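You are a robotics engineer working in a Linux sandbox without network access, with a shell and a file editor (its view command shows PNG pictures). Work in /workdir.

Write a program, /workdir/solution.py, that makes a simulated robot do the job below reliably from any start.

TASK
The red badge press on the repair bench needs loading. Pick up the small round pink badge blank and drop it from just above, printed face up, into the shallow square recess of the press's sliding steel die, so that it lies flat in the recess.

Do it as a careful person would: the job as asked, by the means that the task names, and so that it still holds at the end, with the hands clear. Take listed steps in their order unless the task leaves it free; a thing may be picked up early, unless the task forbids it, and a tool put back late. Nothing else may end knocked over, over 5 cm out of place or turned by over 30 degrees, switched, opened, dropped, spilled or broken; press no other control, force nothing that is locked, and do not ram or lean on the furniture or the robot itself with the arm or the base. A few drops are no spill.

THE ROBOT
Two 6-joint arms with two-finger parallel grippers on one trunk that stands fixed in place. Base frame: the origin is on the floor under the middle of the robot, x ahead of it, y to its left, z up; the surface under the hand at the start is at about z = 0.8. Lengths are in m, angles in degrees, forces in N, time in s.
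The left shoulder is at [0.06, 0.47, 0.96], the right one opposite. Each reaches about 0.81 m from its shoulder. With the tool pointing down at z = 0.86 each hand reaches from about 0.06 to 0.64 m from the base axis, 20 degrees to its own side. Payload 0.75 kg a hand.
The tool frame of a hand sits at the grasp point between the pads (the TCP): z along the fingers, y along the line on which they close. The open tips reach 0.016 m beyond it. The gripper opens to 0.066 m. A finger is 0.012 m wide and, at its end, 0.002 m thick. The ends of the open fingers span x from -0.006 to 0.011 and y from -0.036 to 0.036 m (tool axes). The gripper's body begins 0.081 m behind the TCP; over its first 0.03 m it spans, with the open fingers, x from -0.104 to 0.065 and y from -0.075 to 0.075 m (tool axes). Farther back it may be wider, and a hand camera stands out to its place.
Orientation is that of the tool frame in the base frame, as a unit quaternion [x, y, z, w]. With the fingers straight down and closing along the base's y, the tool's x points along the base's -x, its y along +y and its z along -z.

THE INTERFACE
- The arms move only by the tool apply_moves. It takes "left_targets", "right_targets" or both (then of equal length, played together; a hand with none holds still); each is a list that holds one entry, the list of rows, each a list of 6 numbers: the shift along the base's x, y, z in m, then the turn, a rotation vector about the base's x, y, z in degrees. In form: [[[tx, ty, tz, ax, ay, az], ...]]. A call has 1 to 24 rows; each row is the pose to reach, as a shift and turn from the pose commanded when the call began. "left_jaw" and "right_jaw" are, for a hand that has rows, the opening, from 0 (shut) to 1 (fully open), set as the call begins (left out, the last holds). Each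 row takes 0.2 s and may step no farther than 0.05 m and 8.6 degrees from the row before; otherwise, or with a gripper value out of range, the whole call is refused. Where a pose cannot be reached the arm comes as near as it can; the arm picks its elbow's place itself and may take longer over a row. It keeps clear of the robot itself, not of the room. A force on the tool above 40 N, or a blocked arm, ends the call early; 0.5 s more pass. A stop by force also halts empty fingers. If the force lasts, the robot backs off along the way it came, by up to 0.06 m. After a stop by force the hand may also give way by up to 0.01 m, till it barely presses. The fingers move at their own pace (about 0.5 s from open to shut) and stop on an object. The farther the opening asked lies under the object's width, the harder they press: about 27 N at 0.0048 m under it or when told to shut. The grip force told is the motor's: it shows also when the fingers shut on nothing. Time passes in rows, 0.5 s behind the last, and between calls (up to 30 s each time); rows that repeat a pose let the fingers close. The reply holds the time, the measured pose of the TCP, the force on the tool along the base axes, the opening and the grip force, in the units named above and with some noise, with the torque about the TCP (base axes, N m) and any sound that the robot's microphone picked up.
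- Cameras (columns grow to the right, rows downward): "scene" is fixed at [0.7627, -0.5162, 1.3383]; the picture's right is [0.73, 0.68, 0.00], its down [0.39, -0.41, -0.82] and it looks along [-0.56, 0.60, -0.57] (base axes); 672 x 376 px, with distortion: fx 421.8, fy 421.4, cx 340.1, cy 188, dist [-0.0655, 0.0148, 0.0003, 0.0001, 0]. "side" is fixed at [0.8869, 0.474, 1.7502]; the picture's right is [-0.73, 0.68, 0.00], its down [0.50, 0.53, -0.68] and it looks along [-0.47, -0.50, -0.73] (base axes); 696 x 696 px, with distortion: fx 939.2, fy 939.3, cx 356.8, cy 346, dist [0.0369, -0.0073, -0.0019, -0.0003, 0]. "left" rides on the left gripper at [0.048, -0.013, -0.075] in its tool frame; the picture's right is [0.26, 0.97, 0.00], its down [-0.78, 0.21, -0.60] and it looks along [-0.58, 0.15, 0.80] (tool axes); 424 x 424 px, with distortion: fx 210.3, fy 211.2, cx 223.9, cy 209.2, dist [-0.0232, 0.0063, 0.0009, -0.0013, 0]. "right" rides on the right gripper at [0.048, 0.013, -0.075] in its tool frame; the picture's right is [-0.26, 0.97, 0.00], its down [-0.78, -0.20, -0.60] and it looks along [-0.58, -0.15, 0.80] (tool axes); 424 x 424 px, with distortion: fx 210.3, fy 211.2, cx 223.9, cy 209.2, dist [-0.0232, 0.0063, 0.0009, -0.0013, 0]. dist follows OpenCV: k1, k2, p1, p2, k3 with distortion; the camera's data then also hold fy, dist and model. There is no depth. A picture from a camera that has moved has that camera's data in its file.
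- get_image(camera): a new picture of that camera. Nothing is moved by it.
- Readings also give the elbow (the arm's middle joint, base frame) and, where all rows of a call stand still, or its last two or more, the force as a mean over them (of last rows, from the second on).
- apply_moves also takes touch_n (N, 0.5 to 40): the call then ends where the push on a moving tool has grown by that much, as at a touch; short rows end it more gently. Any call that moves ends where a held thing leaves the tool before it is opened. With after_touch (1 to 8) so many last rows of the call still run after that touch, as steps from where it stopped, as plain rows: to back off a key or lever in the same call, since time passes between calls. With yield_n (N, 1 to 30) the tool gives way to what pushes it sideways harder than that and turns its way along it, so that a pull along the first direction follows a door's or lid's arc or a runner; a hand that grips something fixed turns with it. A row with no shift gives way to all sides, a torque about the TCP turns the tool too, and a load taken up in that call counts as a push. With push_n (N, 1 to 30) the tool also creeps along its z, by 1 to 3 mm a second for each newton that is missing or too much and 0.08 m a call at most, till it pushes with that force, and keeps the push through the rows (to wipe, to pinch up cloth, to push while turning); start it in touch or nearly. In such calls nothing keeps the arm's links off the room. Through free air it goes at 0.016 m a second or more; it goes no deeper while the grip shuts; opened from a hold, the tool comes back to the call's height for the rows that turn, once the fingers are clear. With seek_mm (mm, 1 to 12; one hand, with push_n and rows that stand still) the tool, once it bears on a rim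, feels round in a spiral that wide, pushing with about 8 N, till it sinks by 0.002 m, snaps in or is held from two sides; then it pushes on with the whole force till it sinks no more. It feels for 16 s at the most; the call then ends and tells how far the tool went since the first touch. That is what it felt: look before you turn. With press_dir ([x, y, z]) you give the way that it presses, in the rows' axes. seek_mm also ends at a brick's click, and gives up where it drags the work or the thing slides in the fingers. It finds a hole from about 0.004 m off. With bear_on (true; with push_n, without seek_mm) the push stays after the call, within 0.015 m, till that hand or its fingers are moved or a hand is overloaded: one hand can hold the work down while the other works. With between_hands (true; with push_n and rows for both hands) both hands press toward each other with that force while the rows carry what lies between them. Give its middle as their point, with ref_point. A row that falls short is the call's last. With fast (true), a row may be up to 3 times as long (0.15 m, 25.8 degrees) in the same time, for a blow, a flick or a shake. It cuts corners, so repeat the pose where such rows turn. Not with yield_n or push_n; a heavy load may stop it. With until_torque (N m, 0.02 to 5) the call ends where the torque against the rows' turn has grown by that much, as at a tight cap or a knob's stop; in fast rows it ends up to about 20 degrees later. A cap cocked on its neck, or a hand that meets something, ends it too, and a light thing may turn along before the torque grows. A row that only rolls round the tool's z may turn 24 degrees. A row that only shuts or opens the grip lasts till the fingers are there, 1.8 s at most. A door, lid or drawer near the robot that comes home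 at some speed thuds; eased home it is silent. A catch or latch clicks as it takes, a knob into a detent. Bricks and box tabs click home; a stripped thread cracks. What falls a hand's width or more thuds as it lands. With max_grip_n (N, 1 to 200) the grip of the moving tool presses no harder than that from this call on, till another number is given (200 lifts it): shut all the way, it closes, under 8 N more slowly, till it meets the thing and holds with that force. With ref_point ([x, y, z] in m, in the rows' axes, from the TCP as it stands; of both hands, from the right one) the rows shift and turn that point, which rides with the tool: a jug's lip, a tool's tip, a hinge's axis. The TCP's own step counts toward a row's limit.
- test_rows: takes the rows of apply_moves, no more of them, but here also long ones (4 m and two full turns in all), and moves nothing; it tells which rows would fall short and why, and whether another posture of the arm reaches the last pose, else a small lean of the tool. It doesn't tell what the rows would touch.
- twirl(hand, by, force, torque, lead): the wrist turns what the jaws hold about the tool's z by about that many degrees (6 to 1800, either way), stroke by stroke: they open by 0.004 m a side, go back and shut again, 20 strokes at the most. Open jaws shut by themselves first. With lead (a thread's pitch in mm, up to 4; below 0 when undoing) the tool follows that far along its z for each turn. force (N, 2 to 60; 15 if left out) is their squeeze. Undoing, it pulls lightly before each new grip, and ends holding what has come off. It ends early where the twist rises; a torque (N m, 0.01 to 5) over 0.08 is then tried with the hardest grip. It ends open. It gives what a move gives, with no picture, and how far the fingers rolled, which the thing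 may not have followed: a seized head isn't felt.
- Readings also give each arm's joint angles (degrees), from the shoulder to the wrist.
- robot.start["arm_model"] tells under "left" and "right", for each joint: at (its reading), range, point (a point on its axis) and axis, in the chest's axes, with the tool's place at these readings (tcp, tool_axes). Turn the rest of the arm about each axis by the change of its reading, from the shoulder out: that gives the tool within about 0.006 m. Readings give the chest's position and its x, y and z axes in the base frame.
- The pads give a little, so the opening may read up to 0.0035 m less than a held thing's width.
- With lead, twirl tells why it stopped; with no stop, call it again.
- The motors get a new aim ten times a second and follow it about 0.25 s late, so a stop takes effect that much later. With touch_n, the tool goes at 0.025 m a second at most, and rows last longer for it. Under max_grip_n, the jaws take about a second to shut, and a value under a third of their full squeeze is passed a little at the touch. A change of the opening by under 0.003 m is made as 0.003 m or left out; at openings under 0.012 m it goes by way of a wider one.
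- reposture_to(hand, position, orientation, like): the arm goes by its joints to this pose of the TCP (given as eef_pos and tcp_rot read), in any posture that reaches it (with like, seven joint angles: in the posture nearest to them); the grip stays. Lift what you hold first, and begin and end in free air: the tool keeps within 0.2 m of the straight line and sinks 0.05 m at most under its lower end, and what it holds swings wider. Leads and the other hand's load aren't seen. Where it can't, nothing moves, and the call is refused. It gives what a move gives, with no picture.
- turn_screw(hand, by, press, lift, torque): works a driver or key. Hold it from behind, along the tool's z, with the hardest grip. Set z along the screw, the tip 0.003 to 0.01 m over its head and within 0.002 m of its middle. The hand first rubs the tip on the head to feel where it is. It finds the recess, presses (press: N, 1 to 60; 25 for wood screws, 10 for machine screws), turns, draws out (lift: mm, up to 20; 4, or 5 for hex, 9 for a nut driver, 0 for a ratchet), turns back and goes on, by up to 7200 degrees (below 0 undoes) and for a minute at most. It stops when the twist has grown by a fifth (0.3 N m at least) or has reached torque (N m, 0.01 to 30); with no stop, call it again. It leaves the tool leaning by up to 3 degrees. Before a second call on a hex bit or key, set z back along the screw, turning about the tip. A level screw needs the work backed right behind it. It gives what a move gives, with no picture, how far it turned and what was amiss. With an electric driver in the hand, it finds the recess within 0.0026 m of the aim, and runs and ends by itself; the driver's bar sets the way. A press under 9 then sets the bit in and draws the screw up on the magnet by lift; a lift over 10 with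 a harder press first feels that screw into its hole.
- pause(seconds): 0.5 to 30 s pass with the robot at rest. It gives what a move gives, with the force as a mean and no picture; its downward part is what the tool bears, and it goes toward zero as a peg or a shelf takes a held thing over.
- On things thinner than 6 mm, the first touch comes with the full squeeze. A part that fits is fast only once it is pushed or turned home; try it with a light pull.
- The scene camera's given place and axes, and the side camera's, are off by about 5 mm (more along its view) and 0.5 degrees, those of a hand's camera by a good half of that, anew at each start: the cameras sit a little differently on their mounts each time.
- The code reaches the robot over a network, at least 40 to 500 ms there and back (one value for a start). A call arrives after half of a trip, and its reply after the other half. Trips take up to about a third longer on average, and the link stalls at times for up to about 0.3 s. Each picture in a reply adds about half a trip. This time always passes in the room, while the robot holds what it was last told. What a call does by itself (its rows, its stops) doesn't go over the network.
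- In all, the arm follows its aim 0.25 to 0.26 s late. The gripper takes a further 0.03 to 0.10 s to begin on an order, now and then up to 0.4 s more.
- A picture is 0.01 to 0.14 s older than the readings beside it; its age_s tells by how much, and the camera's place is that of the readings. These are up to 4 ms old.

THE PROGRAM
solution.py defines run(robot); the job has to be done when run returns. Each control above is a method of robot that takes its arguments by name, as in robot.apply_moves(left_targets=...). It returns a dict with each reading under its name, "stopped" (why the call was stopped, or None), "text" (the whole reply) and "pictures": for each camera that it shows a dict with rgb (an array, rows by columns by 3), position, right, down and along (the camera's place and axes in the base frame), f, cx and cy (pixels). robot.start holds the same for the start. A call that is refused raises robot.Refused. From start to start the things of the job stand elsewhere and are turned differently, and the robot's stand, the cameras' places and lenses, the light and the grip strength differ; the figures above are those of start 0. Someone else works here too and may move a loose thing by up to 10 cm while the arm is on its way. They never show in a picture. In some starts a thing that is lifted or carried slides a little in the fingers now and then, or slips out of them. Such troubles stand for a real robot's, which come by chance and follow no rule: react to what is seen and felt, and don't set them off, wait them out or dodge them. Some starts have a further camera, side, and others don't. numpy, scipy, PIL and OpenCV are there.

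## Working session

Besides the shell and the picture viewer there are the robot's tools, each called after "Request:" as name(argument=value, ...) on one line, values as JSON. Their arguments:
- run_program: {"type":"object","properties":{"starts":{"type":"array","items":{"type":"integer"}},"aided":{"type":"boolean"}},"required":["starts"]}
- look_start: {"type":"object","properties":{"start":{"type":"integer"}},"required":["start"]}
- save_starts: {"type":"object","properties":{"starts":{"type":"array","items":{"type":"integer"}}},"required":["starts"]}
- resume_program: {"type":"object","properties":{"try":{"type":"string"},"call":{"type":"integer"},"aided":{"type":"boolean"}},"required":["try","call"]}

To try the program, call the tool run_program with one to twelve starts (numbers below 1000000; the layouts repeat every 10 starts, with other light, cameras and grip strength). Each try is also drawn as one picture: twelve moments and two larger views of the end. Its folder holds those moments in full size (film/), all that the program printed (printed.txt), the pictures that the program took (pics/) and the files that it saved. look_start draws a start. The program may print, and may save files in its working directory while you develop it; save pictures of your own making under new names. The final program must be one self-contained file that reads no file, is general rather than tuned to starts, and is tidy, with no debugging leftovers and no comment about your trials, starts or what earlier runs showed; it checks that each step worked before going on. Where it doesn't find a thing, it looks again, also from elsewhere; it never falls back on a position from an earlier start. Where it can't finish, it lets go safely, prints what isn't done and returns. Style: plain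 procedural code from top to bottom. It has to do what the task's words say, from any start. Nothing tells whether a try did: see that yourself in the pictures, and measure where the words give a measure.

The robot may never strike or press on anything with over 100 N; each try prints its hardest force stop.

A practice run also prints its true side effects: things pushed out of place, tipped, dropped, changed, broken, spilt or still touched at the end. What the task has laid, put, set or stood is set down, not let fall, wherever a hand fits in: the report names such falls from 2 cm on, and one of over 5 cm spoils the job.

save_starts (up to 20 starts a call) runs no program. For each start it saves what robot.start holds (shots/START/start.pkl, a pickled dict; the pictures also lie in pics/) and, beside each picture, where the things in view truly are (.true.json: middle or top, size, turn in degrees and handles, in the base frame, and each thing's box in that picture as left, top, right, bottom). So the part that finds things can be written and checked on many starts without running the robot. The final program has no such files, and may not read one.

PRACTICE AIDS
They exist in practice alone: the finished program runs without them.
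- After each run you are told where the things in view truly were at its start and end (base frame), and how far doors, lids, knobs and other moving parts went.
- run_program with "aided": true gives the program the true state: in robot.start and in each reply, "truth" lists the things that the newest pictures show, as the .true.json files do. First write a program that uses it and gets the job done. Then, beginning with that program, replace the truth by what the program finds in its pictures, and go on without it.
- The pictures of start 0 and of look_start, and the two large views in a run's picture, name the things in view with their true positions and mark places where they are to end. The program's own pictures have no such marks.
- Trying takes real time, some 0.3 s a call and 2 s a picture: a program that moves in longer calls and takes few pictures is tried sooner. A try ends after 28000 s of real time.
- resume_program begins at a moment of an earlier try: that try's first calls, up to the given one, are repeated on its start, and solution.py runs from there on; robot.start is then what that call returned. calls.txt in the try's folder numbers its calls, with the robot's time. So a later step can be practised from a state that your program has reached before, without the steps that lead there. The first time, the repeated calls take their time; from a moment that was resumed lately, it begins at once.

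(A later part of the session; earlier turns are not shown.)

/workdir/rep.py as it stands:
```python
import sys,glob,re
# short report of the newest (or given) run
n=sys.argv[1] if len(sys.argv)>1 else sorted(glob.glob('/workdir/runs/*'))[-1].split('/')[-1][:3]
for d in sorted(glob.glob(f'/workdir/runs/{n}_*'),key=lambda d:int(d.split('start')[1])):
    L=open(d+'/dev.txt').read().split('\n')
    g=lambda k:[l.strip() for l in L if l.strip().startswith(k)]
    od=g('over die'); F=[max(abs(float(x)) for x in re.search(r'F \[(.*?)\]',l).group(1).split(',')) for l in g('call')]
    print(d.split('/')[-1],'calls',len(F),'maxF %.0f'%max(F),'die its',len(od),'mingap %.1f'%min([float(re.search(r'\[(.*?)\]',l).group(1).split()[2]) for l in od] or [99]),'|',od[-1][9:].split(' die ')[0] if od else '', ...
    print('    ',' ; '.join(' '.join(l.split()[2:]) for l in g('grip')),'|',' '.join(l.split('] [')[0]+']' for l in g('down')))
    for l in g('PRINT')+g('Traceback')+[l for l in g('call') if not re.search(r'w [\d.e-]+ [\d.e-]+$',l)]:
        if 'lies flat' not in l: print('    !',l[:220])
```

```bash
cd /workdir && python rep.py; for s in 7 6 8 9 11 13; do grep -E "rough press|^press" runs/014_start$s/dev.txt | tr '\n' ' '; echo; done; for s in 9 11 13; do echo == $s; grep VIEW runs/014_start$s/dev.txt | awk '{$1="";$2="";$4="";$5="";print}' | uniq | head -8; done
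```

```text
014_start6 calls 34 maxF 17 die its 8 mingap 0.8 | [ 0.16 -0.08  3.47] tilt 1.582 | lies [-0.07  0.16 -2.78] [ 0.35 -0.01]
     0.04754 right 29.94 0 ; 0.02084 left -32.08 0 | down [ 0.02  1.01 -0.07] down [-0.63 -0.37  0.62]
014_start7 calls 24 maxF 21 die its 7 mingap 3.1 | [-0.01  0.24  3.18] tilt 1.131 | lies [ 0.31  0.04 -3.14] [ 0.11 -0.09]
     0.01722 left -12.89 0 | down [-0.35  1.71  0.41]
014_start8 calls 36 maxF 20 die its 5 mingap 2.3 | [-0.07 -0.34  2.34] tilt 1.77 | lies [ 0.05 -0.3  -2.95] [-0.17  0.1 ]
     0.05929 right 29.93 0 ; 0.05933 left -32.66 0 | down [0.   0.77 0.4 ] down [-0.58 -0.17  0.52]
014_start9 calls 45 maxF 22 die its 13 mingap 0.2 | [0.31 0.05 3.02] tilt 0.5 | lies [ 0.59 -0.08 -3.17] [-0.24 -0.01]
     0.1149 right 13.01 0 ; 0.1456 right 17.83 6 ; 0.02254 left -30.67 6 | down [-1.36 -0.34 -2.99] down [-1.77 -0.12  0.11] down [ 0.96  0.18 -0.34]
    ! PRINT Trying again: the blank is not where it was seen.
014_start11 calls 27 maxF 23 die its 7 mingap 2.9 | [-0.17  0.37  3.1 ] tilt 1.417 | lies [ 0.37  0.09 -2.89] [ 0.22 -0.31]
     0.05173 right 21.64 0 ; 0.04626 left -31.91 3 | down [-0.19  1.32 -0.16]
    ! PRINT Trying again: the blank is not where it was seen.
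014_start13 calls 26 maxF 18 die its 7 mingap 3.0 | [0.14 0.17 3.32] tilt 0.1203 | lies [ 0.53  0.22 -2.97] [-0.18 -0.05]
     0.02115 left -63.39 9 ; 0.03738 left -31.76 0 | down [-0.48 -0.11 -0.07]
    ! PRINT Trying again: the blank is not where it was seen.
rough press [416. 160. 840.] 0 0.5427 press [413.76 156.63 840.66] [ 0.97 -2.9  -1.78] 
rough press [409. 107. 840.] 0 0.587 press [410.17 117.04 839.63] [1.12 0.02 1.27] 
rough press [416. 156. 840.] 0 0.5356 press [414.48 159.67 841.69] [ 2.1  -2.86 -1.48] 
rough press [461.  59. 840.] 0 0.4862 press [460.41  62.77 838.01] [-0.78  1.48 -1.12] 
rough press [413. 104. 840.] -4 0.4548 press [406.6  110.27 837.94] [-2.83  3.23 -3.08] 
rough press [409. 111. 840.] 0 0.5685 press [411.47 107.53 840.26] [ 0.49 -1.6  -1.99] 
== 9
  left  
  right  
  left   [[0.503, -0.177, 0.802]]
  right   [[0.572, -0.201, 0.802]]
  right   [[0.572, -0.202, 0.82]]
  right   [[0.349, -0.042, 0.83]]
  right   [[0.347, -0.043, 0.802]]
  left   [[0.347, -0.043, 0.802]]
== 11
  left  
  right  
  left   [[0.352, -0.094, 0.802]]
  right   [[0.332, -0.039, 0.802]]
  left   [[0.332, -0.039, 0.802]]
  left   [[0.331, -0.04, 0.817]]
  left   [[0.339, 0.109, 0.861]]
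  left   [[0.41, 0.109, 0.845]]
== 13
  left  
  right  
  left   [[0.419, -0.006, 0.802]]
  left   [[0.328, -0.03, 0.802]]
  left   [[0.329, -0.029, 0.824]]
  left   [[0.344, 0.109, 0.859]]
  left   [[0.408, 0.108, 0.852]]
  left   [[0.41, 0.108, 0.847]]
```

```bash
cd /workdir && for s in 9 6; do echo == $s; grep -E "over die|follow" runs/014_start$s/dev.txt | tail -22 | cut -c1-190; done
```

```text
== 9
follow left 16 at [350.2 -44.2 845.8] miss [ 1.56 -1.62  8.56] q [ 0.12 -0.26 -1.1  -0.53  0.93  0.28] drv [-0.    1.    1.   -0.93 -1.    1.  ] sag [ 0.17  0.46 -0.51  0.05  0.01  0.18] slk
follow left 3 at [350.9 -39.8 828.4] miss [ 0.94  1.01 -4.63] q [-0.02  0.45  0.02 -0.34 -0.21  0.34] drv [-1.   1.  -1.   1.  -0.1 -1. ] sag [ 0.26  0.2  -2.03 -0.37  1.16  0.38] slk [0.09 
follow left 4 at [351.4 -39.  815.8] miss [ 0.36  0.02 -2.16] q [ 0.02 -0.07  0.57 -0.16 -0.76 -0.39] drv [-0.  1.  1. -1. -1.  1.] sag [ 0.25  0.49 -2.02 -0.59  1.03  0.6 ] slk [0.09 0.99 0
follow left 4 at [350.8 -37.8 828.4] miss [ 1.  -1.4  7.7] q [-0.05 -0.72 -0.06  0.08  0.05 -0.22] drv [ 0.   -1.   -1.    0.11  1.   -0.44] sag [ 0.25  0.49 -2.02 -0.59  1.03  0.6 ] slk [0.
follow left 18 at [393.3  60.8 871.4] miss [-0.2   3.12 -5.3 ] q [-0.29  0.23  0.6   0.28 -0.28 -0.55] drv [-1.   -0.44 -1.    1.    1.   -1.  ] sag [ 0.22  0.02 -2.06 -0.53  1.06  0.46] slk
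  over die [-68.52  -4.14  15.06] tilt 2.498 die [459.32  64.12 837.  ] [-0.31  1.85 -0.63]
follow left 9 at [462.6  64.2 866.3] miss [-0.16 -0.1  -1.3 ] q [ 0.02  0.18 -0.1  -0.    0.05  0.09] drv [-1.  1. -1.  1.  1. -1.] sag [ 0.03  0.17 -1.67 -0.35  0.87  0.1 ] slk [0.19 1.21 0
  over die [-0.58  0.31  9.88] tilt 0.2023 die [460.12  63.84 839.36] [-0.61  1.88 -0.94]
  over die [ 1.19 -0.41  7.44] tilt 0.6547 die [460.42  64.1  839.12] [-0.66  1.86 -0.99]
  over die [ 1.62 -0.97  7.36] tilt 0.7834 die [460.44  64.12 839.2 ] [-0.7   1.86 -0.9 ]
  over die [-1.7   0.16  0.2 ] tilt 0.287 die [460.26  64.14 839.19] [-0.57  1.82 -0.86]
  over die [-0.96 -0.16  2.58] tilt 0.2381 die [460.32  64.18 839.43] [-0.64  1.84 -0.93]
  over die [ 0.48 -0.65  1.98] tilt 0.8295 die [460.24  64.27 839.56] [-0.48  1.9  -0.84]
  over die [-0.33  0.47  2.73] tilt 0.3428 die [460.23  64.07 839.58] [-0.64  1.8  -0.87]
  over die [ 0.62 -0.52  2.7 ] tilt 0.6278 die [460.49  64.11 839.23] [-0.6   1.72 -0.87]
  over die [0.64 0.7  2.33] tilt 0.5159 die [460.3   63.83 839.52] [-0.65  1.88 -0.82]
  over die [-0.57  0.87  1.47] tilt 0.2639 die [460.29  64.12 839.36] [-0.59  1.76 -0.9 ]
  over die [0.08 0.2  1.06] tilt 0.4883 die [460.62  64.14 839.58] [-0.61  1.76 -0.91]
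  over die [0.31 0.05 3.02] tilt 0.5 die [460.24  64.07 839.41] [-0.61  1.76 -0.88]
follow left 4 at [463.4  64.  878.5] miss [-0.1  0.1  1.3] q [ 0.03 -0.51  0.74 -0.1  -0.62  0.18] drv [ 0.   -1.   -1.    0.19  1.   -0.98] sag [-0.    0.48 -2.29 -0.16  1.5   0.01] slk [0.
follow left 5 at [455.6  62.6 885.7] miss [-0.19  0.27  4.3 ] q [-0.03 -0.71  0.52  0.08 -0.22 -0.02] drv [-0.    1.    1.    0.   -1.   -0.03] sag [ 0.02  0.15 -1.81 -0.22  1.1   0.13] slk 
follow left 20 at [265.6 183.1 933.4] miss [ -2.79   3.58 -13.4 ] q [-0.14  1.13  1.37  0.33 -1.15 -0.25] drv [-1.   -1.    1.   -0.02 -1.   -1.  ] sag [-0.   -0.31 -1.47 -0.17  0.96  0.12] 
== 6
follow right 19 at [302.5   7.3 839.6] miss [ 1.5   0.35 -3.92] q [ 0.01  0.49 -0.14 -0.38 -0.38  0.14] drv [ 1.    1.   -1.    0.41  1.   -1.  ] sag [ 0.24 -0.26 -1.26 -0.71  0.7   0.51] sl
follow right 8 at [304.4   7.6 814.7] miss [-0.37  0.06 -3.72] q [ 0.07  0.33  0.14 -0.1  -0.42  0.22] drv [-0.04  1.    1.   -1.   -1.    0.38] sag [ 0.24  0.06 -1.35 -0.96  0.46  0.6 ] slk
follow right 11 at [304.5   8.6 876.6] miss [ 0.2 -0.8  3.4] q [-0.06 -0.67  0.57  0.02 -0.31 -0.07] drv [-0.   -1.   -1.   -0.02  1.    0.1 ] sag [ 0.24  0.06 -1.35 -0.96  0.46  0.6 ] slk [
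follow right 19 at [ 263.7 -319.1  973. ] miss [ -3.7  -0.8 -13. ] q [-0.01  1.53  1.26  0.5  -0.85 -0.  ] drv [-1.   -1.    1.   -0.41  1.   -1.  ] sag [ 0.2  -0.38 -0.98 -0.94  0.25  0.56]
follow left 16 at [306.5   5.9 844.3] miss [ 1.   -2.84  7.57] q [ 0.27 -0.25 -1.06 -0.62  0.93  0.33] drv [ 0.  1.  1. -1. -1.  1.] sag [-0.05  0.72 -0.83  0.01 -0.22 -0.08] slk [0.19 0.73 
follow left 2 at [307.1   6.6 855.6] miss [-0.45  0.4  -0.48] q [ 0.08  0.06 -0.02 -0.16  0.16  0.21] drv [-1.  1. -1.  1.  1. -1.] sag [ 0.13  0.56 -1.52 -0.39  0.39  0.13] slk [0.19 0.65 0
follow left 4 at [307.6   7.  823.6] miss [-1.13  1.08  0.88] q [ 0.04 -0.3   0.39  0.03  0.02  0.11] drv [ 0.23  1.    1.   -0.97 -1.    1.  ] sag [ 0.18  0.6  -1.53 -0.5   0.49  0.27] slk 
follow left 3 at [307.4   7.7 815.3] miss [-0.71 -0.16 -1.42] q [ 0.07  0.21 -0.11  0.02  0.07  0.03] drv [ 0.94  1.    1.   -1.   -1.    1.  ] sag [ 0.21  0.4  -1.28 -0.48  0.5   0.34] slk 
follow left 4 at [305.6  10.4 822.7] miss [ 1.9 -2.7 12.6] q [-0.04 -1.29 -0.16 -0.03  0.16 -0.04] drv [-0.   -1.   -1.    0.06  1.   -0.2 ] sag [ 0.21  0.4  -1.28 -0.48  0.5   0.34] slk [0.
follow left 19 at [344.9 114.2 870.3] miss [-0.33  1.26 -4.32] q [-0.13  0.36  0.32  0.15 -0.36 -0.18] drv [-1.   -1.   -1.    0.05  1.   -1.  ] sag [ 0.19 -0.44 -1.38 -0.5   0.61  0.32] slk
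  over die [-70.54  -0.27  14.52] tilt 2.202 die [410.84 116.42 839.24] [1.64 0.99 1.24]
follow left 9 at [417.5 116.  868.4] miss [-1.81 -0.36 -2.91] q [ 0.14  0.38 -0.09  0.1   0.25  0.2 ] drv [-1.  1. -1. -1.  1. -1.] sag [ 0.1  -0.2  -1.18 -0.4   0.37  0.21] slk [0.21 0.93 0
  over die [ 1.93  2.21 13.14] tilt 0.4457 die [410.93 114.43 839.94] [1.34 0.9  1.44]
  over die [0.11 1.07 6.02] tilt 1.051 die [411.06 114.63 839.91] [1.5  0.91 1.34]
  over die [ 1.95 -1.49  5.97] tilt 1.81 die [410.98 114.31 839.92] [1.29 0.95 1.36]
  over die [-0.46  0.96  0.76] tilt 1.468 die [410.98 114.38 839.82] [1.39 0.89 1.31]
  over die [-0.42  0.38  3.56] tilt 1.329 die [411.18 114.36 840.06] [1.39 0.83 1.35]
  over die [ 0.61 -1.26  3.61] tilt 1.875 die [410.87 114.19 839.94] [1.46 0.95 1.41]
  over die [ 0.16 -0.08  3.47] tilt 1.582 die [410.82 114.37 840.05] [1.37 0.94 1.32]
follow left 4 at [414.7 114.6 875.1] miss [ 0.2 -1.1  3.9] q [ 0.01 -0.42 -0.04  0.16 -0.02 -0.16] drv [-0.   -1.   -1.    0.07  1.   -0.23] sag [ 0.11  0.1  -1.26 -0.23  0.48  0.13] slk [0.
follow left 4 at [405.  116.2 889.6] miss [0.17 0.73 0.4 ] q [ 0.06 -0.1   0.09 -0.34  0.01  0.29] drv [-0.    1.    1.    0.01 -1.   -0.02] sag [ 0.11 -0.17 -1.29 -0.12  0.46  0.02] slk [0.
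follow left 20 at [208.8 230.2 929.9] miss [-1.25  2.37 -9.9 ] q [-0.19  1.24  0.83  0.24 -0.87 -0.06] drv [-1.   -1.    1.   -0.02  1.   -1.  ] sag [ 0.15 -0.24 -1.23 -0.34  0.47  0.21] slk
```

Request:
run_program(starts=[10,12,15,16,17,18,19,20,21,22,23,24])

```text
start 10: the program ran to its end; ended at 118 s after 71 calls; force stops 0; side effects: none; picture: runs/015_start10/film.png
truly, at the start (base frame, m): badge blank middle [0.47, -0.202, 0.802], turned 85.0 degrees; badge press die cup top [0.41, 0.11, 0.837], turned 0.0 degrees; badge press lever middle [0.41, 0.189, 1.139], turned to -0.0 degrees (shut 0.0, open 55.0); badge press ram middle [0.41, 0.225, 0.9], slid to 0.0 (shut 0.0, open 0.029); badge press die middle [0.41, 0.105, 0.829], slid to 0.0 (shut 0.0, open 0.115); badge press middle [0.41, 0.19, 0.895], turned 0.0 degrees; flat batteries tray middle [0.56, 0.095, 0.808], turned -90.0 degrees; battery tester bay spring middle [0.545, -0.046, 0.827], slid to -0.0 (shut 0.0, open 0.003); solder reel middle [0.56, 0.23, 0.813], turned -90.0 degrees; battery tester test button middle [0.57, -0.084, 0.829], slid to -0.0 (shut 0.0, open 0.002); battery tester middle [0.585, -0.065, 0.816], turned -90.0 degrees; yellow patch cable middle [0.601, -0.26, 0.804]; brass tip cleaner middle [0.67, 0.21, 0.815], turned -90.0 degrees; battery middle [0.69, 0.101, 0.811], turned -90.0 degrees; battery middle [0.69, 0.067, 0.811], turned -90.0 degrees; battery middle [0.69, 0.033, 0.811], turned -90.0 degrees
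truly, at the end (base frame, m): badge blank middle [0.41, 0.111, 0.839], turned 169.0 degrees; badge press die cup top [0.41, 0.11, 0.837], turned 0.0 degrees; badge press ram middle [0.41, 0.225, 0.9], slid to 0.0 (shut 0.0, open 0.029); badge press middle [0.41, 0.19, 0.895], turned 0.0 degrees; badge press die middle [0.41, 0.105, 0.829], slid to 0.0 (shut 0.0, open 0.115); badge press lever middle [0.41, 0.189, 1.139], turned to -0.0 degrees (shut 0.0, open 55.0); solder reel middle [0.56, 0.23, 0.813], turned -90.0 degrees; yellow patch cable middle [0.601, -0.26, 0.804]; grey patch cable middle [0.601, -0.41, 0.804]; flat batteries tray middle [0.56, 0.095, 0.808], turned -90.0 degrees; pedal board middle [0.58, 0.37, 0.81], turned -95.0 degrees; battery tester test button middle [0.57, -0.084, 0.829], slid to -0.0 (shut 0.0, open 0.002); battery tester bay spring middle [0.545, -0.046, 0.827], slid to -0.0 (shut 0.0, open 0.003); battery tester middle [0.585, -0.065, 0.816], turned -90.0 degrees
truly, parts that move: badge press lever turns from 0 (shut) to 55 (open) degrees: -0 at the start, -0 to -0 on the way, -0 at the end; badge press ram slides from 0 (shut) to 29 (open) mm: 0 at the start, 0 to 0 on the way, 0 at the end; badge press die slides from 0 (shut) to 115 (open) mm: 0 at the start, 0 to 0 on the way, 0 at the end; battery tester bay spring slides from 0 (shut) to 3 (open) mm: -0 at the start, -0 to -0 on the way, -0 at the end; battery tester test button slides from 0 (shut) to 2 (open) mm: -0 at the start, -0 to -0 on the way, -0 at the end
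Trying again: the blank is not where it was seen.
The blank lies flat in the die's recess, printed face up.

start 12: the program ran to its end; ended at 143 s after 79 calls; force stops 0; side effects: none; picture: runs/015_start12/film.png
truly, at the start (base frame, m): badge blank middle [0.489, -0.161, 0.802], turned -28.0 degrees; badge press die cup top [0.41, 0.11, 0.837], turned 0.0 degrees; badge press lever middle [0.41, 0.189, 1.139], turned to -0.0 degrees (shut 0.0, open 55.0); badge press ram middle [0.41, 0.225, 0.9], slid to 0.0 (shut 0.0, open 0.029); badge press die middle [0.41, 0.105, 0.829], slid to 0.0 (shut 0.0, open 0.115); badge press middle [0.41, 0.19, 0.895], turned 0.0 degrees; battery tester bay spring middle [0.545, -0.046, 0.827], slid to -0.0 (shut 0.0, open 0.003); battery tester test button middle [0.57, -0.084, 0.829], slid to -0.0 (shut 0.0, open 0.002); battery tester middle [0.585, -0.065, 0.816], turned -90.0 degrees; yellow patch cable middle [0.601, -0.26, 0.804]; flat batteries tray middle [0.56, 0.095, 0.808], turned -90.0 degrees; solder reel middle [0.56, 0.23, 0.813], turned -90.0 degrees; grey patch cable middle [0.601, -0.41, 0.804]; battery middle [0.69, -0.001, 0.811], turned -90.0 degrees; felt bench block middle [0.715, -0.055, 0.812], turned -90.0 degrees; battery middle [0.69, 0.033, 0.811], turned -90.0 degrees
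truly, at the end (base frame, m): badge blank middle [0.409, 0.11, 0.839], turned 50.0 degrees; badge press die cup top [0.41, 0.11, 0.837], turned 0.0 degrees; badge press ram middle [0.41, 0.225, 0.9], slid to 0.0 (shut 0.0, open 0.029); badge press middle [0.41, 0.19, 0.895], turned 0.0 degrees; badge press die middle [0.41, 0.105, 0.829], slid to 0.0 (shut 0.0, open 0.115); badge press lever middle [0.41, 0.189, 1.139], turned to -0.0 degrees (shut 0.0, open 55.0); solder reel middle [0.56, 0.23, 0.813], turned -90.0 degrees; yellow patch cable middle [0.601, -0.26, 0.804]; grey patch cable middle [0.601, -0.41, 0.804]; flat batteries tray middle [0.56, 0.095, 0.808], turned -90.0 degrees; battery tester test button middle [0.57, -0.084, 0.829], slid to -0.0 (shut 0.0, open 0.002); battery tester bay spring middle [0.545, -0.046, 0.827], slid to -0.0 (shut 0.0, open 0.003); pedal board middle [0.58, 0.37, 0.81], turned -95.0 degrees; battery tester middle [0.585, -0.065, 0.816], turned -90.0 degrees
truly, parts that move: badge press lever turns from 0 (shut) to 55 (open) degrees: -0 at the start, -0 to -0 on the way, -0 at the end; badge press ram slides from 0 (shut) to 29 (open) mm: 0 at the start, 0 to 0 on the way, 0 at the end; badge press die slides from 0 (shut) to 115 (open) mm: 0 at the start, 0 to 0 on the way, 0 at the end; battery tester bay spring slides from 0 (shut) to 3 (open) mm: -0 at the start, -0 to -0 on the way, -0 at the end; battery tester test button slides from 0 (shut) to 2 (open) mm: -0 at the start, -0 to -0 on the way, -0 at the end
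Trying again: the right arm stopped: stopped in row 14 (right hand): the held thing left the tool; the commanded pose is now the measured one.
Trying again: the blank is no longer in the hand.
The blank lies flat in the die's recess, printed face up.

start 15: the program ran to its end; ended at 88 s after 61 calls; force stops 0; side effects: none; picture: runs/015_start15/film.png
truly, at the start (base frame, m): badge blank middle [0.307, -0.093, 0.802], turned 93.0 degrees; badge press die cup top [0.411, 0.11, 0.837], turned 0.0 degrees; badge press ram middle [0.411, 0.225, 0.9], slid to 0.0 (shut 0.0, open 0.029); badge press lever middle [0.411, 0.189, 1.139], turned to -0.0 degrees (shut 0.0, open 55.0); badge press middle [0.411, 0.19, 0.895], turned 0.0 degrees; badge press die middle [0.411, 0.105, 0.829], slid to 0.0 (shut 0.0, open 0.115); solder reel middle [0.56, 0.23, 0.813], turned -90.0 degrees; flat batteries tray middle [0.56, 0.095, 0.808], turned -90.0 degrees; battery tester bay spring middle [0.545, -0.046, 0.827], slid to -0.0 (shut 0.0, open 0.003); battery tester test button middle [0.57, -0.084, 0.829], slid to -0.0 (shut 0.0, open 0.002); battery tester middle [0.585, -0.065, 0.816], turned -90.0 degrees; yellow patch cable middle [0.601, -0.26, 0.804]; pedal board middle [0.58, 0.37, 0.81], turned -95.0 degrees; brass tip cleaner middle [0.67, 0.21, 0.815], turned -90.0 degrees; battery middle [0.69, 0.101, 0.811], turned -90.0 degrees; battery middle [0.69, 0.067, 0.811], turned -90.0 degrees
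truly, at the end (base frame, m): badge blank middle [0.41, 0.11, 0.839], turned 138.0 degrees; badge press die cup top [0.411, 0.11, 0.837], turned 0.0 degrees; badge press ram middle [0.411, 0.225, 0.9], slid to 0.0 (shut 0.0, open 0.029); badge press middle [0.411, 0.19, 0.895], turned 0.0 degrees; badge press die middle [0.411, 0.105, 0.829], slid to 0.0 (shut 0.0, open 0.115); badge press lever middle [0.411, 0.189, 1.139], turned to -0.0 degrees (shut 0.0, open 55.0); solder reel middle [0.56, 0.23, 0.813], turned -90.0 degrees; yellow patch cable middle [0.601, -0.26, 0.804]; grey patch cable middle [0.601, -0.41, 0.804]; flat batteries tray middle [0.56, 0.095, 0.808], turned -90.0 degrees; battery tester test button middle [0.57, -0.084, 0.829], slid to -0.0 (shut 0.0, open 0.002); pedal board middle [0.58, 0.37, 0.81], turned -95.0 degrees; battery tester middle [0.585, -0.065, 0.816], turned -90.0 degrees
truly, parts that move: badge press ram slides from 0 (shut) to 29 (open) mm: 0 at the start, 0 to 0 on the way, 0 at the end; badge press lever turns from 0 (shut) to 55 (open) degrees: -0 at the start, -0 to -0 on the way, -0 at the end; badge press die slides from 0 (shut) to 115 (open) mm: 0 at the start, 0 to 0 on the way, 0 at the end; battery tester bay spring slides from 0 (shut) to 3 (open) mm: -0 at the start, -0 to -0 on the way, -0 at the end; battery tester test button slides from 0 (shut) to 2 (open) mm: -0 at the start, -0 to -0 on the way, -0 at the end
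The blank lies flat in the die's recess, printed face up.

start 16: the program ran to its end; ended at 104 s after 64 calls; force stops 0; side effects: none; picture: runs/015_start16/film.png
truly, at the start (base frame, m): badge blank middle [0.371, -0.101, 0.802], turned -2.0 degrees; badge press die cup top [0.41, 0.11, 0.837], turned 0.0 degrees; badge press ram middle [0.41, 0.225, 0.9], slid to 0.0 (shut 0.0, open 0.029); badge press lever middle [0.41, 0.189, 1.139], turned to -0.0 degrees (shut 0.0, open 55.0); badge press die middle [0.41, 0.105, 0.829], slid to 0.0 (shut 0.0, open 0.115); badge press middle [0.41, 0.19, 0.895], turned 0.0 degrees; flat batteries tray middle [0.56, 0.095, 0.808], turned -90.0 degrees; solder reel middle [0.56, 0.23, 0.813], turned -90.0 degrees; battery tester bay spring middle [0.545, -0.046, 0.827], slid to -0.0 (shut 0.0, open 0.003); battery tester test button middle [0.57, -0.084, 0.829], slid to -0.0 (shut 0.0, open 0.002); battery tester middle [0.585, -0.065, 0.816], turned -90.0 degrees; brass tip cleaner middle [0.67, 0.21, 0.815], turned -90.0 degrees; pedal board middle [0.58, 0.37, 0.81], turned -95.0 degrees; battery middle [0.69, 0.101, 0.811], turned -90.0 degrees; battery middle [0.69, 0.067, 0.811], turned -90.0 degrees; battery tray middle [0.69, 0.05, 0.807], turned -90.0 degrees
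truly, at the end (base frame, m): badge blank middle [0.409, 0.111, 0.839], turned 75.0 degrees; badge press die cup top [0.41, 0.11, 0.837], turned 0.0 degrees; badge press ram middle [0.41, 0.225, 0.9], slid to 0.0 (shut 0.0, open 0.029); badge press middle [0.41, 0.19, 0.895], turned 0.0 degrees; badge press die middle [0.41, 0.105, 0.829], slid to 0.0 (shut 0.0, open 0.115); badge press lever middle [0.41, 0.189, 1.139], turned to -0.0 degrees (shut 0.0, open 55.0); solder reel middle [0.56, 0.23, 0.813], turned -90.0 degrees; yellow patch cable middle [0.601, -0.26, 0.804]; grey patch cable middle [0.601, -0.41, 0.804]; flat batteries tray middle [0.56, 0.095, 0.808], turned -90.0 degrees; battery tester test button middle [0.57, -0.084, 0.829], slid to -0.0 (shut 0.0, open 0.002); battery tester bay spring middle [0.545, -0.046, 0.827], slid to -0.0 (shut 0.0, open 0.003); pedal board middle [0.58, 0.37, 0.81], turned -95.0 degrees; battery tester middle [0.585, -0.065, 0.816], turned -90.0 degrees
truly, parts that move: badge press ram slides from 0 (shut) to 29 (open) mm: 0 at the start, 0 to 0 on the way, 0 at the end; badge press lever turns from 0 (shut) to 55 (open) degrees: -0 at the start, -0 to -0 on the way, -0 at the end; badge press die slides from 0 (shut) to 115 (open) mm: 0 at the start, 0 to 0 on the way, 0 at the end; battery tester bay spring slides from 0 (shut) to 3 (open) mm: -0 at the start, -0 to -0 on the way, -0 at the end; battery tester test button slides from 0 (shut) to 2 (open) mm: -0 at the start, -0 to -0 on the way, -0 at the end
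The blank lies flat in the die's recess, printed face up.

start 17: the program ran to its end; ended at 70 s after 37 calls; force stops 0; side effects: none; picture: runs/015_start17/film.png
truly, at the start (base frame, m): badge blank middle [0.394, 0.029, 0.802], turned 73.0 degrees; badge press die cup top [0.41, 0.16, 0.837], turned 0.0 degrees; badge press lever middle [0.41, 0.239, 1.139], turned to -0.0 degrees (shut 0.0, open 55.0); badge press ram middle [0.41, 0.275, 0.9], slid to 0.0 (shut 0.0, open 0.029); badge press middle [0.41, 0.24, 0.895], turned 0.0 degrees; badge press die middle [0.41, 0.155, 0.829], slid to 0.0 (shut 0.0, open 0.115); battery tester bay spring middle [0.545, 0.004, 0.827], slid to -0.0 (shut 0.0, open 0.003); solder reel middle [0.56, 0.28, 0.813], turned -90.0 degrees; battery tester test button middle [0.57, -0.034, 0.829], slid to -0.0 (shut 0.0, open 0.002); battery tester middle [0.585, -0.015, 0.816], turned -90.0 degrees; pedal board middle [0.58, 0.42, 0.81], turned -95.0 degrees; flat batteries tray middle [0.56, 0.145, 0.808], turned -90.0 degrees; yellow patch cable middle [0.601, -0.21, 0.804]; brass tip cleaner middle [0.67, 0.26, 0.815], turned -90.0 degrees; weak valves tray middle [0.56, 0.58, 0.808], turned -90.0 degrees
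truly, at the end (base frame, m): badge blank middle [0.41, 0.16, 0.839], turned 85.0 degrees; badge press die cup top [0.41, 0.16, 0.837], turned 0.0 degrees; badge press ram middle [0.41, 0.275, 0.9], slid to 0.0 (shut 0.0, open 0.029); badge press middle [0.41, 0.24, 0.895], turned 0.0 degrees; badge press die middle [0.41, 0.155, 0.829], slid to 0.0 (shut 0.0, open 0.115); badge press lever middle [0.41, 0.239, 1.139], turned to -0.0 degrees (shut 0.0, open 55.0); solder reel middle [0.56, 0.28, 0.813], turned -90.0 degrees; grey patch cable middle [0.601, -0.36, 0.804]; flat batteries tray middle [0.56, 0.145, 0.808], turned -90.0 degrees; yellow patch cable middle [0.601, -0.21, 0.804]; pedal board middle [0.58, 0.42, 0.81], turned -95.0 degrees; cassette middle [0.57, -0.56, 0.804], turned -98.0 degrees; battery tester bay spring middle [0.545, 0.004, 0.827], slid to -0.0 (shut 0.0, open 0.003); battery tester test button middle [0.57, -0.034, 0.829], slid to -0.0 (shut 0.0, open 0.002)
truly, parts that move: badge press lever turns from 0 (shut) to 55 (open) degrees: -0 at the start, -0 to -0 on the way, -0 at the end; badge press ram slides from 0 (shut) to 29 (open) mm: 0 at the start, 0 to 0 on the way, 0 at the end; badge press die slides from 0 (shut) to 115 (open) mm: 0 at the start, 0 to 0 on the way, 0 at the end; battery tester bay spring slides from 0 (shut) to 3 (open) mm: -0 at the start, -0 to -0 on the way, -0 at the end; battery tester test button slides from 0 (shut) to 2 (open) mm: -0 at the start, -0 to -0 on the way, -0 at the end
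The blank lies flat in the die's recess, printed face up.

start 18: the program ran to its end; ended at 123 s after 66 calls; force stops 0; side effects: none; picture: runs/015_start18/film.png
truly, at the start (base frame, m): badge blank middle [0.407, -0.06, 0.802], turned -91.0 degrees; badge press die cup top [0.41, 0.16, 0.837], turned 0.0 degrees; badge press lever middle [0.41, 0.239, 1.139], turned to -0.0 degrees (shut 0.0, open 55.0); badge press ram middle [0.41, 0.275, 0.9], slid to 0.0 (shut 0.0, open 0.029); badge press middle [0.41, 0.24, 0.895], turned 0.0 degrees; battery tester bay spring middle [0.545, 0.004, 0.827], slid to -0.0 (shut 0.0, open 0.003); battery tester test button middle [0.57, -0.034, 0.829], slid to -0.0 (shut 0.0, open 0.002); badge press die middle [0.41, 0.155, 0.829], slid to 0.0 (shut 0.0, open 0.115); battery tester middle [0.585, -0.015, 0.816], turned -90.0 degrees; yellow patch cable middle [0.601, -0.21, 0.804]; flat batteries tray middle [0.56, 0.145, 0.808], turned -90.0 degrees; solder reel middle [0.56, 0.28, 0.813], turned -90.0 degrees; grey patch cable middle [0.601, -0.36, 0.804]; battery middle [0.69, 0.049, 0.811], turned -90.0 degrees; felt bench block middle [0.715, -0.005, 0.812], turned -90.0 degrees; battery middle [0.69, 0.083, 0.811], turned -90.0 degrees
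truly, at the end (base frame, m): badge blank middle [0.41, 0.16, 0.839], turned -27.0 degrees; badge press die cup top [0.41, 0.16, 0.837], turned 0.0 degrees; badge press ram middle [0.41, 0.275, 0.9], slid to 0.0 (shut 0.0, open 0.029); badge press middle [0.41, 0.24, 0.895], turned 0.0 degrees; badge press die middle [0.41, 0.155, 0.829], slid to 0.0 (shut 0.0, open 0.115); badge press lever middle [0.41, 0.239, 1.139], turned to -0.0 degrees (shut 0.0, open 55.0); solder reel middle [0.56, 0.28, 0.813], turned -90.0 degrees; grey patch cable middle [0.601, -0.36, 0.804]; yellow patch cable middle [0.601, -0.21, 0.804]; flat batteries tray middle [0.56, 0.145, 0.808], turned -90.0 degrees; pedal board middle [0.58, 0.42, 0.81], turned -95.0 degrees; cassette middle [0.57, -0.56, 0.804], turned -98.0 degrees; battery tester test button middle [0.57, -0.034, 0.829], slid to -0.0 (shut 0.0, open 0.002); battery tester bay spring middle [0.545, 0.004, 0.827], slid to -0.0 (shut 0.0, open 0.003)
truly, parts that move: badge press lever turns from 0 (shut) to 55 (open) degrees: -0 at the start, -0 to -0 on the way, -0 at the end; badge press ram slides from 0 (shut) to 29 (open) mm: 0 at the start, 0 to 0 on the way, 0 at the end; battery tester bay spring slides from 0 (shut) to 3 (open) mm: -0 at the start, -0 to -0 on the way, -0 at the end; battery tester test button slides from 0 (shut) to 2 (open) mm: -0 at the start, -0 to -0 on the way, -0 at the end; badge press die slides from 0 (shut) to 115 (open) mm: 0 at the start, 0 to 0 on the way, 0 at the end
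The blank lies flat in the die's recess, printed face up.

start 19: the program ran to its end; ended at 127 s after 68 calls; force stops 0; side effects: none; picture: runs/015_start19/film.png
truly, at the start (base frame, m): badge blank middle [0.503, -0.177, 0.802], turned -148.0 degrees; badge press die cup top [0.46, 0.06, 0.837], turned 0.0 degrees; badge press ram middle [0.46, 0.175, 0.9], slid to 0.0 (shut 0.0, open 0.029); badge press lever middle [0.46, 0.139, 1.139], turned to -0.0 degrees (shut 0.0, open 55.0); badge press die middle [0.46, 0.055, 0.829], slid to 0.0 (shut 0.0, open 0.115); badge press middle [0.46, 0.14, 0.895], turned 0.0 degrees; flat batteries tray middle [0.61, 0.045, 0.808], turned -90.0 degrees; solder reel middle [0.61, 0.18, 0.813], turned -90.0 degrees; battery tester bay spring middle [0.595, -0.096, 0.827], slid to -0.0 (shut 0.0, open 0.003); battery tester test button middle [0.62, -0.134, 0.829], slid to -0.0 (shut 0.0, open 0.002); battery tester middle [0.635, -0.115, 0.816], turned -90.0 degrees; yellow patch cable middle [0.651, -0.31, 0.804]; pedal board middle [0.63, 0.32, 0.81], turned -95.0 degrees; brass tip cleaner middle [0.72, 0.16, 0.815], turned -90.0 degrees; battery middle [0.74, 0.051, 0.811], turned -90.0 degrees; battery middle [0.74, 0.017, 0.811], turned -90.0 degrees
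truly, at the end (base frame, m): badge blank middle [0.459, 0.06, 0.839], turned -75.0 degrees; badge press die cup top [0.46, 0.06, 0.837], turned 0.0 degrees; badge press ram middle [0.46, 0.175, 0.9], slid to 0.0 (shut 0.0, open 0.029); badge press middle [0.46, 0.14, 0.895], turned 0.0 degrees; badge press die middle [0.46, 0.055, 0.829], slid to 0.0 (shut 0.0, open 0.115); badge press lever middle [0.46, 0.139, 1.139], turned to -0.0 degrees (shut 0.0, open 55.0); solder reel middle [0.61, 0.18, 0.813], turned -90.0 degrees; flat batteries tray middle [0.61, 0.045, 0.808], turned -90.0 degrees; pedal board middle [0.63, 0.32, 0.81], turned -95.0 degrees; yellow patch cable middle [0.651, -0.31, 0.804]; battery tester bay spring middle [0.595, -0.096, 0.827], slid to -0.0 (shut 0.0, open 0.003); battery tester test button middle [0.62, -0.134, 0.829], slid to -0.0 (shut 0.0, open 0.002); grey patch cable middle [0.651, -0.46, 0.804]
truly, parts that move: badge press ram slides from 0 (shut) to 29 (open) mm: 0 at the start, 0 to 0 on the way, 0 at the end; badge press lever turns from 0 (shut) to 55 (open) degrees: -0 at the start, -0 to -0 on the way, -0 at the end; badge press die slides from 0 (shut) to 115 (open) mm: 0 at the start, 0 to 0 on the way, 0 at the end; battery tester bay spring slides from 0 (shut) to 3 (open) mm: -0 at the start, -0 to -0 on the way, -0 at the end; battery tester test button slides from 0 (shut) to 2 (open) mm: -0 at the start, -0 to -0 on the way, -0 at the end
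The blank lies flat in the die's recess, printed face up.

start 20: the program ran to its end; ended at 108 s after 66 calls; force stops 0; side effects: none; picture: runs/015_start20/film.png
truly, at the start (base frame, m): badge blank middle [0.47, -0.202, 0.802], turned 85.0 degrees; badge press die cup top [0.41, 0.11, 0.837], turned 0.0 degrees; badge press ram middle [0.41, 0.225, 0.9], slid to 0.0 (shut 0.0, open 0.029); badge press die middle [0.41, 0.105, 0.829], slid to 0.0 (shut 0.0, open 0.115); badge press lever middle [0.41, 0.189, 1.139], turned to -0.0 degrees (shut 0.0, open 55.0); badge press middle [0.41, 0.19, 0.895], turned 0.0 degrees; flat batteries tray middle [0.56, 0.095, 0.808], turned -90.0 degrees; battery tester bay spring middle [0.545, -0.046, 0.827], slid to -0.0 (shut 0.0, open 0.003); solder reel middle [0.56, 0.23, 0.813], turned -90.0 degrees; battery tester test button middle [0.57, -0.084, 0.829], slid to -0.0 (shut 0.0, open 0.002); battery tester middle [0.585, -0.065, 0.816], turned -90.0 degrees; brass tip cleaner middle [0.67, 0.21, 0.815], turned -90.0 degrees; battery middle [0.69, 0.101, 0.811], turned -90.0 degrees; battery middle [0.69, 0.067, 0.811], turned -90.0 degrees; yellow patch cable middle [0.601, -0.26, 0.804]; battery middle [0.69, 0.033, 0.811], turned -90.0 degrees
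truly, at the end (base frame, m): badge blank middle [0.41, 0.11, 0.839], turned 167.0 degrees; badge press die cup top [0.41, 0.11, 0.837], turned 0.0 degrees; badge press ram middle [0.41, 0.225, 0.9], slid to 0.0 (shut 0.0, open 0.029); badge press middle [0.41, 0.19, 0.895], turned 0.0 degrees; badge press die middle [0.41, 0.105, 0.829], slid to 0.0 (shut 0.0, open 0.115); badge press lever middle [0.41, 0.189, 1.139], turned to -0.0 degrees (shut 0.0, open 55.0); solder reel middle [0.56, 0.23, 0.813], turned -90.0 degrees; yellow patch cable middle [0.601, -0.26, 0.804]; grey patch cable middle [0.601, -0.41, 0.804]; flat batteries tray middle [0.56, 0.095, 0.808], turned -90.0 degrees; pedal board middle [0.58, 0.37, 0.81], turned -95.0 degrees; battery tester test button middle [0.57, -0.084, 0.829], slid to -0.0 (shut 0.0, open 0.002); battery tester bay spring middle [0.545, -0.046, 0.827], slid to -0.0 (shut 0.0, open 0.003); battery tester middle [0.585, -0.065, 0.816], turned -90.0 degrees
truly, parts that move: badge press ram slides from 0 (shut) to 29 (open) mm: 0 at the start, 0 to 0 on the way, 0 at the end; badge press die slides from 0 (shut) to 115 (open) mm: 0 at the start, 0 to 0 on the way, 0 at the end; badge press lever turns from 0 (shut) to 55 (open) degrees: -0 at the start, -0 to -0 on the way, -0 at the end; battery tester bay spring slides from 0 (shut) to 3 (open) mm: -0 at the start, -0 to -0 on the way, -0 at the end; battery tester test button slides from 0 (shut) to 2 (open) mm: -0 at the start, -0 to -0 on the way, -0 at the end
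The blank lies flat in the die's recess, printed face up.

start 21: the program ran to its end; ended at 105 s after 67 calls; force stops 0; side effects: none; picture: runs/015_start21/film.png
truly, at the start (base frame, m): badge blank middle [0.352, -0.094, 0.802], turned -146.0 degrees; badge press die cup top [0.41, 0.11, 0.837], turned 0.0 degrees; badge press lever middle [0.41, 0.189, 1.139], turned to -0.0 degrees (shut 0.0, open 55.0); badge press ram middle [0.41, 0.225, 0.9], slid to 0.0 (shut 0.0, open 0.029); badge press middle [0.41, 0.19, 0.895], turned 0.0 degrees; battery tester test button middle [0.57, -0.084, 0.829], slid to -0.0 (shut 0.0, open 0.002); badge press die middle [0.41, 0.105, 0.829], slid to 0.0 (shut 0.0, open 0.115); battery tester middle [0.585, -0.065, 0.816], turned -90.0 degrees; yellow patch cable middle [0.601, -0.26, 0.804]; flat batteries tray middle [0.56, 0.095, 0.808], turned -90.0 degrees; solder reel middle [0.56, 0.23, 0.813], turned -90.0 degrees; battery middle [0.69, -0.001, 0.811], turned -90.0 degrees; felt bench block middle [0.715, -0.055, 0.812], turned -90.0 degrees; battery middle [0.69, 0.033, 0.811], turned -90.0 degrees; grey patch cable middle [0.601, -0.41, 0.804]
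truly, at the end (base frame, m): badge blank middle [0.409, 0.11, 0.839], turned -72.0 degrees; badge press die cup top [0.41, 0.11, 0.837], turned 0.0 degrees; badge press ram middle [0.41, 0.225, 0.9], slid to 0.0 (shut 0.0, open 0.029); badge press middle [0.41, 0.19, 0.895], turned 0.0 degrees; badge press die middle [0.41, 0.105, 0.829], slid to 0.0 (shut 0.0, open 0.115); badge press lever middle [0.41, 0.189, 1.139], turned to -0.0 degrees (shut 0.0, open 55.0); solder reel middle [0.56, 0.23, 0.813], turned -90.0 degrees; yellow patch cable middle [0.601, -0.26, 0.804]; grey patch cable middle [0.601, -0.41, 0.804]; flat batteries tray middle [0.56, 0.095, 0.808], turned -90.0 degrees; pedal board middle [0.58, 0.37, 0.81], turned -95.0 degrees; battery tester test button middle [0.57, -0.084, 0.829], slid to -0.0 (shut 0.0, open 0.002); battery tester bay spring middle [0.545, -0.046, 0.827], slid to -0.0 (shut 0.0, open 0.003); battery tester middle [0.585, -0.065, 0.816], turned -90.0 degrees
truly, parts that move: badge press lever turns from 0 (shut) to 55 (open) degrees: -0 at the start, -0 to -0 on the way, -0 at the end; badge press ram slides from 0 (shut) to 29 (open) mm: 0 at the start, 0 to 0 on the way, 0 at the end; battery tester test button slides from 0 (shut) to 2 (open) mm: -0 at the start, -0 to -0 on the way, -0 at the end; badge press die slides from 0 (shut) to 115 (open) mm: 0 at the start, 0 to 0 on the way, 0 at the end; battery tester bay spring slides from 0 (shut) to 3 (open) mm: -0 at the start, -0 to -0 on the way, -0 at the end
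The blank lies flat in the die's recess, printed face up.

start 22: the program ran to its end; ended at 112 s after 58 calls; force stops 0; side effects: none; picture: runs/015_start22/film.png
truly, at the start (base frame, m): badge blank middle [0.489, -0.161, 0.802], turned -28.0 degrees; badge press die cup top [0.41, 0.11, 0.837], turned 0.0 degrees; badge press ram middle [0.41, 0.225, 0.9], slid to 0.0 (shut 0.0, open 0.029); badge press die middle [0.41, 0.105, 0.829], slid to 0.0 (shut 0.0, open 0.115); badge press lever middle [0.41, 0.189, 1.139], turned to -0.0 degrees (shut 0.0, open 55.0); badge press middle [0.41, 0.19, 0.895], turned 0.0 degrees; flat batteries tray middle [0.56, 0.095, 0.808], turned -90.0 degrees; battery tester bay spring middle [0.545, -0.046, 0.827], slid to -0.0 (shut 0.0, open 0.003); solder reel middle [0.56, 0.23, 0.813], turned -90.0 degrees; battery tester test button middle [0.57, -0.084, 0.829], slid to -0.0 (shut 0.0, open 0.002); battery tester middle [0.585, -0.065, 0.816], turned -90.0 degrees; yellow patch cable middle [0.601, -0.26, 0.804]; brass tip cleaner middle [0.67, 0.21, 0.815], turned -90.0 degrees; battery middle [0.69, 0.101, 0.811], turned -90.0 degrees; battery middle [0.69, 0.067, 0.811], turned -90.0 degrees; pedal board middle [0.58, 0.37, 0.81], turned -95.0 degrees
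truly, at the end (base frame, m): badge blank middle [0.41, 0.11, 0.839], turned 42.0 degrees; badge press die cup top [0.41, 0.11, 0.837], turned 0.0 degrees; badge press ram middle [0.41, 0.225, 0.9], slid to 0.0 (shut 0.0, open 0.029); badge press middle [0.41, 0.19, 0.895], turned 0.0 degrees; badge press die middle [0.41, 0.105, 0.829], slid to 0.0 (shut 0.0, open 0.115); badge press lever middle [0.41, 0.189, 1.139], turned to -0.0 degrees (shut 0.0, open 55.0); solder reel middle [0.56, 0.23, 0.813], turned -90.0 degrees; yellow patch cable middle [0.601, -0.26, 0.804]; grey patch cable middle [0.601, -0.41, 0.804]; flat batteries tray middle [0.56, 0.095, 0.808], turned -90.0 degrees; battery tester test button middle [0.57, -0.084, 0.829], slid to -0.0 (shut 0.0, open 0.002); battery tester bay spring middle [0.545, -0.046, 0.827], slid to -0.0 (shut 0.0, open 0.003); pedal board middle [0.58, 0.37, 0.81], turned -95.0 degrees; battery tester middle [0.585, -0.065, 0.816], turned -90.0 degrees
truly, parts that move: badge press ram slides from 0 (shut) to 29 (open) mm: 0 at the start, 0 to 0 on the way, 0 at the end; badge press die slides from 0 (shut) to 115 (open) mm: 0 at the start, 0 to 0 on the way, 0 at the end; badge press lever turns from 0 (shut) to 55 (open) degrees: -0 at the start, -0 to -0 on the way, -0 at the end; battery tester bay spring slides from 0 (shut) to 3 (open) mm: -0 at the start, -0 to -0 on the way, -0 at the end; battery tester test button slides from 0 (shut) to 2 (open) mm: -0 at the start, -0 to -0 on the way, -0 at the end
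Trying again: the blank is not where it was seen.
The blank lies flat in the die's recess, printed face up.

start 23: the program ran to its end; ended at 79 s after 49 calls; force stops 0; side effects: none; picture: runs/015_start23/film.png
truly, at the start (base frame, m): badge blank middle [0.419, -0.006, 0.802], turned 175.0 degrees; badge press die cup top [0.41, 0.11, 0.837], turned 0.0 degrees; badge press ram middle [0.41, 0.225, 0.9], slid to 0.0 (shut 0.0, open 0.029); badge press lever middle [0.41, 0.189, 1.139], turned to -0.0 degrees (shut 0.0, open 55.0); badge press middle [0.41, 0.19, 0.895], turned 0.0 degrees; badge press die middle [0.41, 0.105, 0.829], slid to 0.0 (shut 0.0, open 0.115); battery tester bay spring middle [0.545, -0.046, 0.827], slid to -0.0 (shut 0.0, open 0.003); battery tester test button middle [0.57, -0.084, 0.829], slid to -0.0 (shut 0.0, open 0.002); solder reel middle [0.56, 0.23, 0.813], turned -90.0 degrees; battery tester middle [0.585, -0.065, 0.816], turned -90.0 degrees; flat batteries tray middle [0.56, 0.095, 0.808], turned -90.0 degrees; pedal board middle [0.58, 0.37, 0.81], turned -95.0 degrees; yellow patch cable middle [0.601, -0.26, 0.804]; brass tip cleaner middle [0.67, 0.21, 0.815], turned -90.0 degrees; battery middle [0.69, -0.001, 0.811], turned -90.0 degrees; battery middle [0.69, 0.033, 0.811], turned -90.0 degrees
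truly, at the end (base frame, m): badge blank middle [0.41, 0.111, 0.839], turned -160.0 degrees; badge press die cup top [0.41, 0.11, 0.837], turned 0.0 degrees; badge press ram middle [0.41, 0.225, 0.9], slid to 0.0 (shut 0.0, open 0.029); badge press middle [0.41, 0.19, 0.895], turned 0.0 degrees; badge press die middle [0.41, 0.105, 0.829], slid to 0.0 (shut 0.0, open 0.115); badge press lever middle [0.41, 0.189, 1.139], turned to -0.0 degrees (shut 0.0, open 55.0); solder reel middle [0.56, 0.23, 0.813], turned -90.0 degrees; yellow patch cable middle [0.601, -0.26, 0.804]; grey patch cable middle [0.601, -0.41, 0.804]; flat batteries tray middle [0.56, 0.095, 0.808], turned -90.0 degrees; pedal board middle [0.58, 0.37, 0.81], turned -95.0 degrees; battery tester test button middle [0.57, -0.084, 0.829], slid to -0.0 (shut 0.0, open 0.002); battery tester bay spring middle [0.545, -0.046, 0.827], slid to -0.0 (shut 0.0, open 0.003); battery tester middle [0.585, -0.065, 0.816], turned -90.0 degrees
truly, parts that move: badge press ram slides from 0 (shut) to 29 (open) mm: 0 at the start, 0 to 0 on the way, 0 at the end; badge press lever turns from 0 (shut) to 55 (open) degrees: -0 at the start, -0 to -0 on the way, -0 at the end; badge press die slides from 0 (shut) to 115 (open) mm: 0 at the start, 0 to 0 on the way, 0 at the end; battery tester bay spring slides from 0 (shut) to 3 (open) mm: -0 at the start, -0 to -0 on the way, -0 at the end; battery tester test button slides from 0 (shut) to 2 (open) mm: -0 at the start, -0 to -0 on the way, -0 at the end
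Trying again: the blank is not where it was seen.
The blank lies flat in the die's recess, printed face up.

start 24: the program ran to its end; ended at 113 s after 67 calls; force stops 0; side effects: none; picture: runs/015_start24/film.png
truly, at the start (base frame, m): badge blank middle [0.51, -0.015, 0.802], turned -116.0 degrees; badge press die cup top [0.46, 0.11, 0.837], turned 0.0 degrees; badge press lever middle [0.46, 0.189, 1.139], turned to -0.0 degrees (shut 0.0, open 55.0); badge press ram middle [0.46, 0.225, 0.9], slid to 0.0 (shut 0.0, open 0.029); badge press middle [0.46, 0.19, 0.895], turned 0.0 degrees; field recorder battery lid middle [0.613, -0.79, 0.836], turned to -0.0 degrees (shut 0.0, open 110.0); badge press die middle [0.46, 0.105, 0.829], slid to 0.0 (shut 0.0, open 0.115); cassette middle [0.62, -0.61, 0.804], turned -98.0 degrees; field recorder middle [0.682, -0.79, 0.816], turned -90.0 degrees; field recorder power button middle [0.712, -0.76, 0.835], slid to -0.0 (shut 0.0, open 0.002); field recorder rec button middle [0.712, -0.79, 0.835], slid to -0.0 (shut 0.0, open 0.002); field recorder play button middle [0.712, -0.82, 0.835], slid to -0.0 (shut 0.0, open 0.002); solder reel middle [0.61, 0.23, 0.813], turned -90.0 degrees; cassette middle [0.73, -0.6, 0.804], turned -84.0 degrees; flat batteries tray middle [0.61, 0.095, 0.808], turned -90.0 degrees
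truly, at the end (base frame, m): badge blank middle [0.46, 0.11, 0.839], turned -56.0 degrees; badge press die cup top [0.46, 0.11, 0.837], turned 0.0 degrees; badge press ram middle [0.46, 0.225, 0.9], slid to 0.0 (shut 0.0, open 0.029); badge press middle [0.46, 0.19, 0.895], turned 0.0 degrees; badge press die middle [0.46, 0.105, 0.829], slid to 0.0 (shut 0.0, open 0.115); badge press lever middle [0.46, 0.189, 1.139], turned to -0.0 degrees (shut 0.0, open 55.0); solder reel middle [0.61, 0.23, 0.813], turned -90.0 degrees; flat batteries tray middle [0.61, 0.095, 0.808], turned -90.0 degrees; pedal board middle [0.63, 0.37, 0.81], turned -95.0 degrees; yellow patch cable middle [0.651, -0.26, 0.804]; grey patch cable middle [0.651, -0.41, 0.804]; battery tester bay spring middle [0.595, -0.046, 0.827], slid to -0.0 (shut 0.0, open 0.003); battery tester test button middle [0.62, -0.084, 0.829], slid to -0.0 (shut 0.0, open 0.002)
truly, parts that move: badge press lever turns from 0 (shut) to 55 (open) degrees: -0 at the start, -0 to -0 on the way, -0 at the end; badge press ram slides from 0 (shut) to 29 (open) mm: 0 at the start, 0 to 0 on the way, 0 at the end; field recorder battery lid turns from 0 (shut) to 110 (open) degrees: -0 at the start, -0 to -0 on the way, -0 at the end; badge press die slides from 0 (shut) to 115 (open) mm: 0 at the start, 0 to 0 on the way, 0 at the end; field recorder power button slides from 0 (shut) to 2 (open) mm: -0 at the start, -0 to -0 on the way, -0 at the end; field recorder rec button slides from 0 (shut) to 2 (open) mm: -0 at the start, -0 to -0 on the way, -0 at the end; field recorder play button slides from 0 (shut) to 2 (open) mm: -0 at the start, -0 to -0 on the way, -0 at the end; battery tester test button slides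 from 0 (shut) to 2 (open) mm: -0 at the start, -0 to -0 on the way, -0 at the end
The blank lies flat in the die's recess, printed face up.
```

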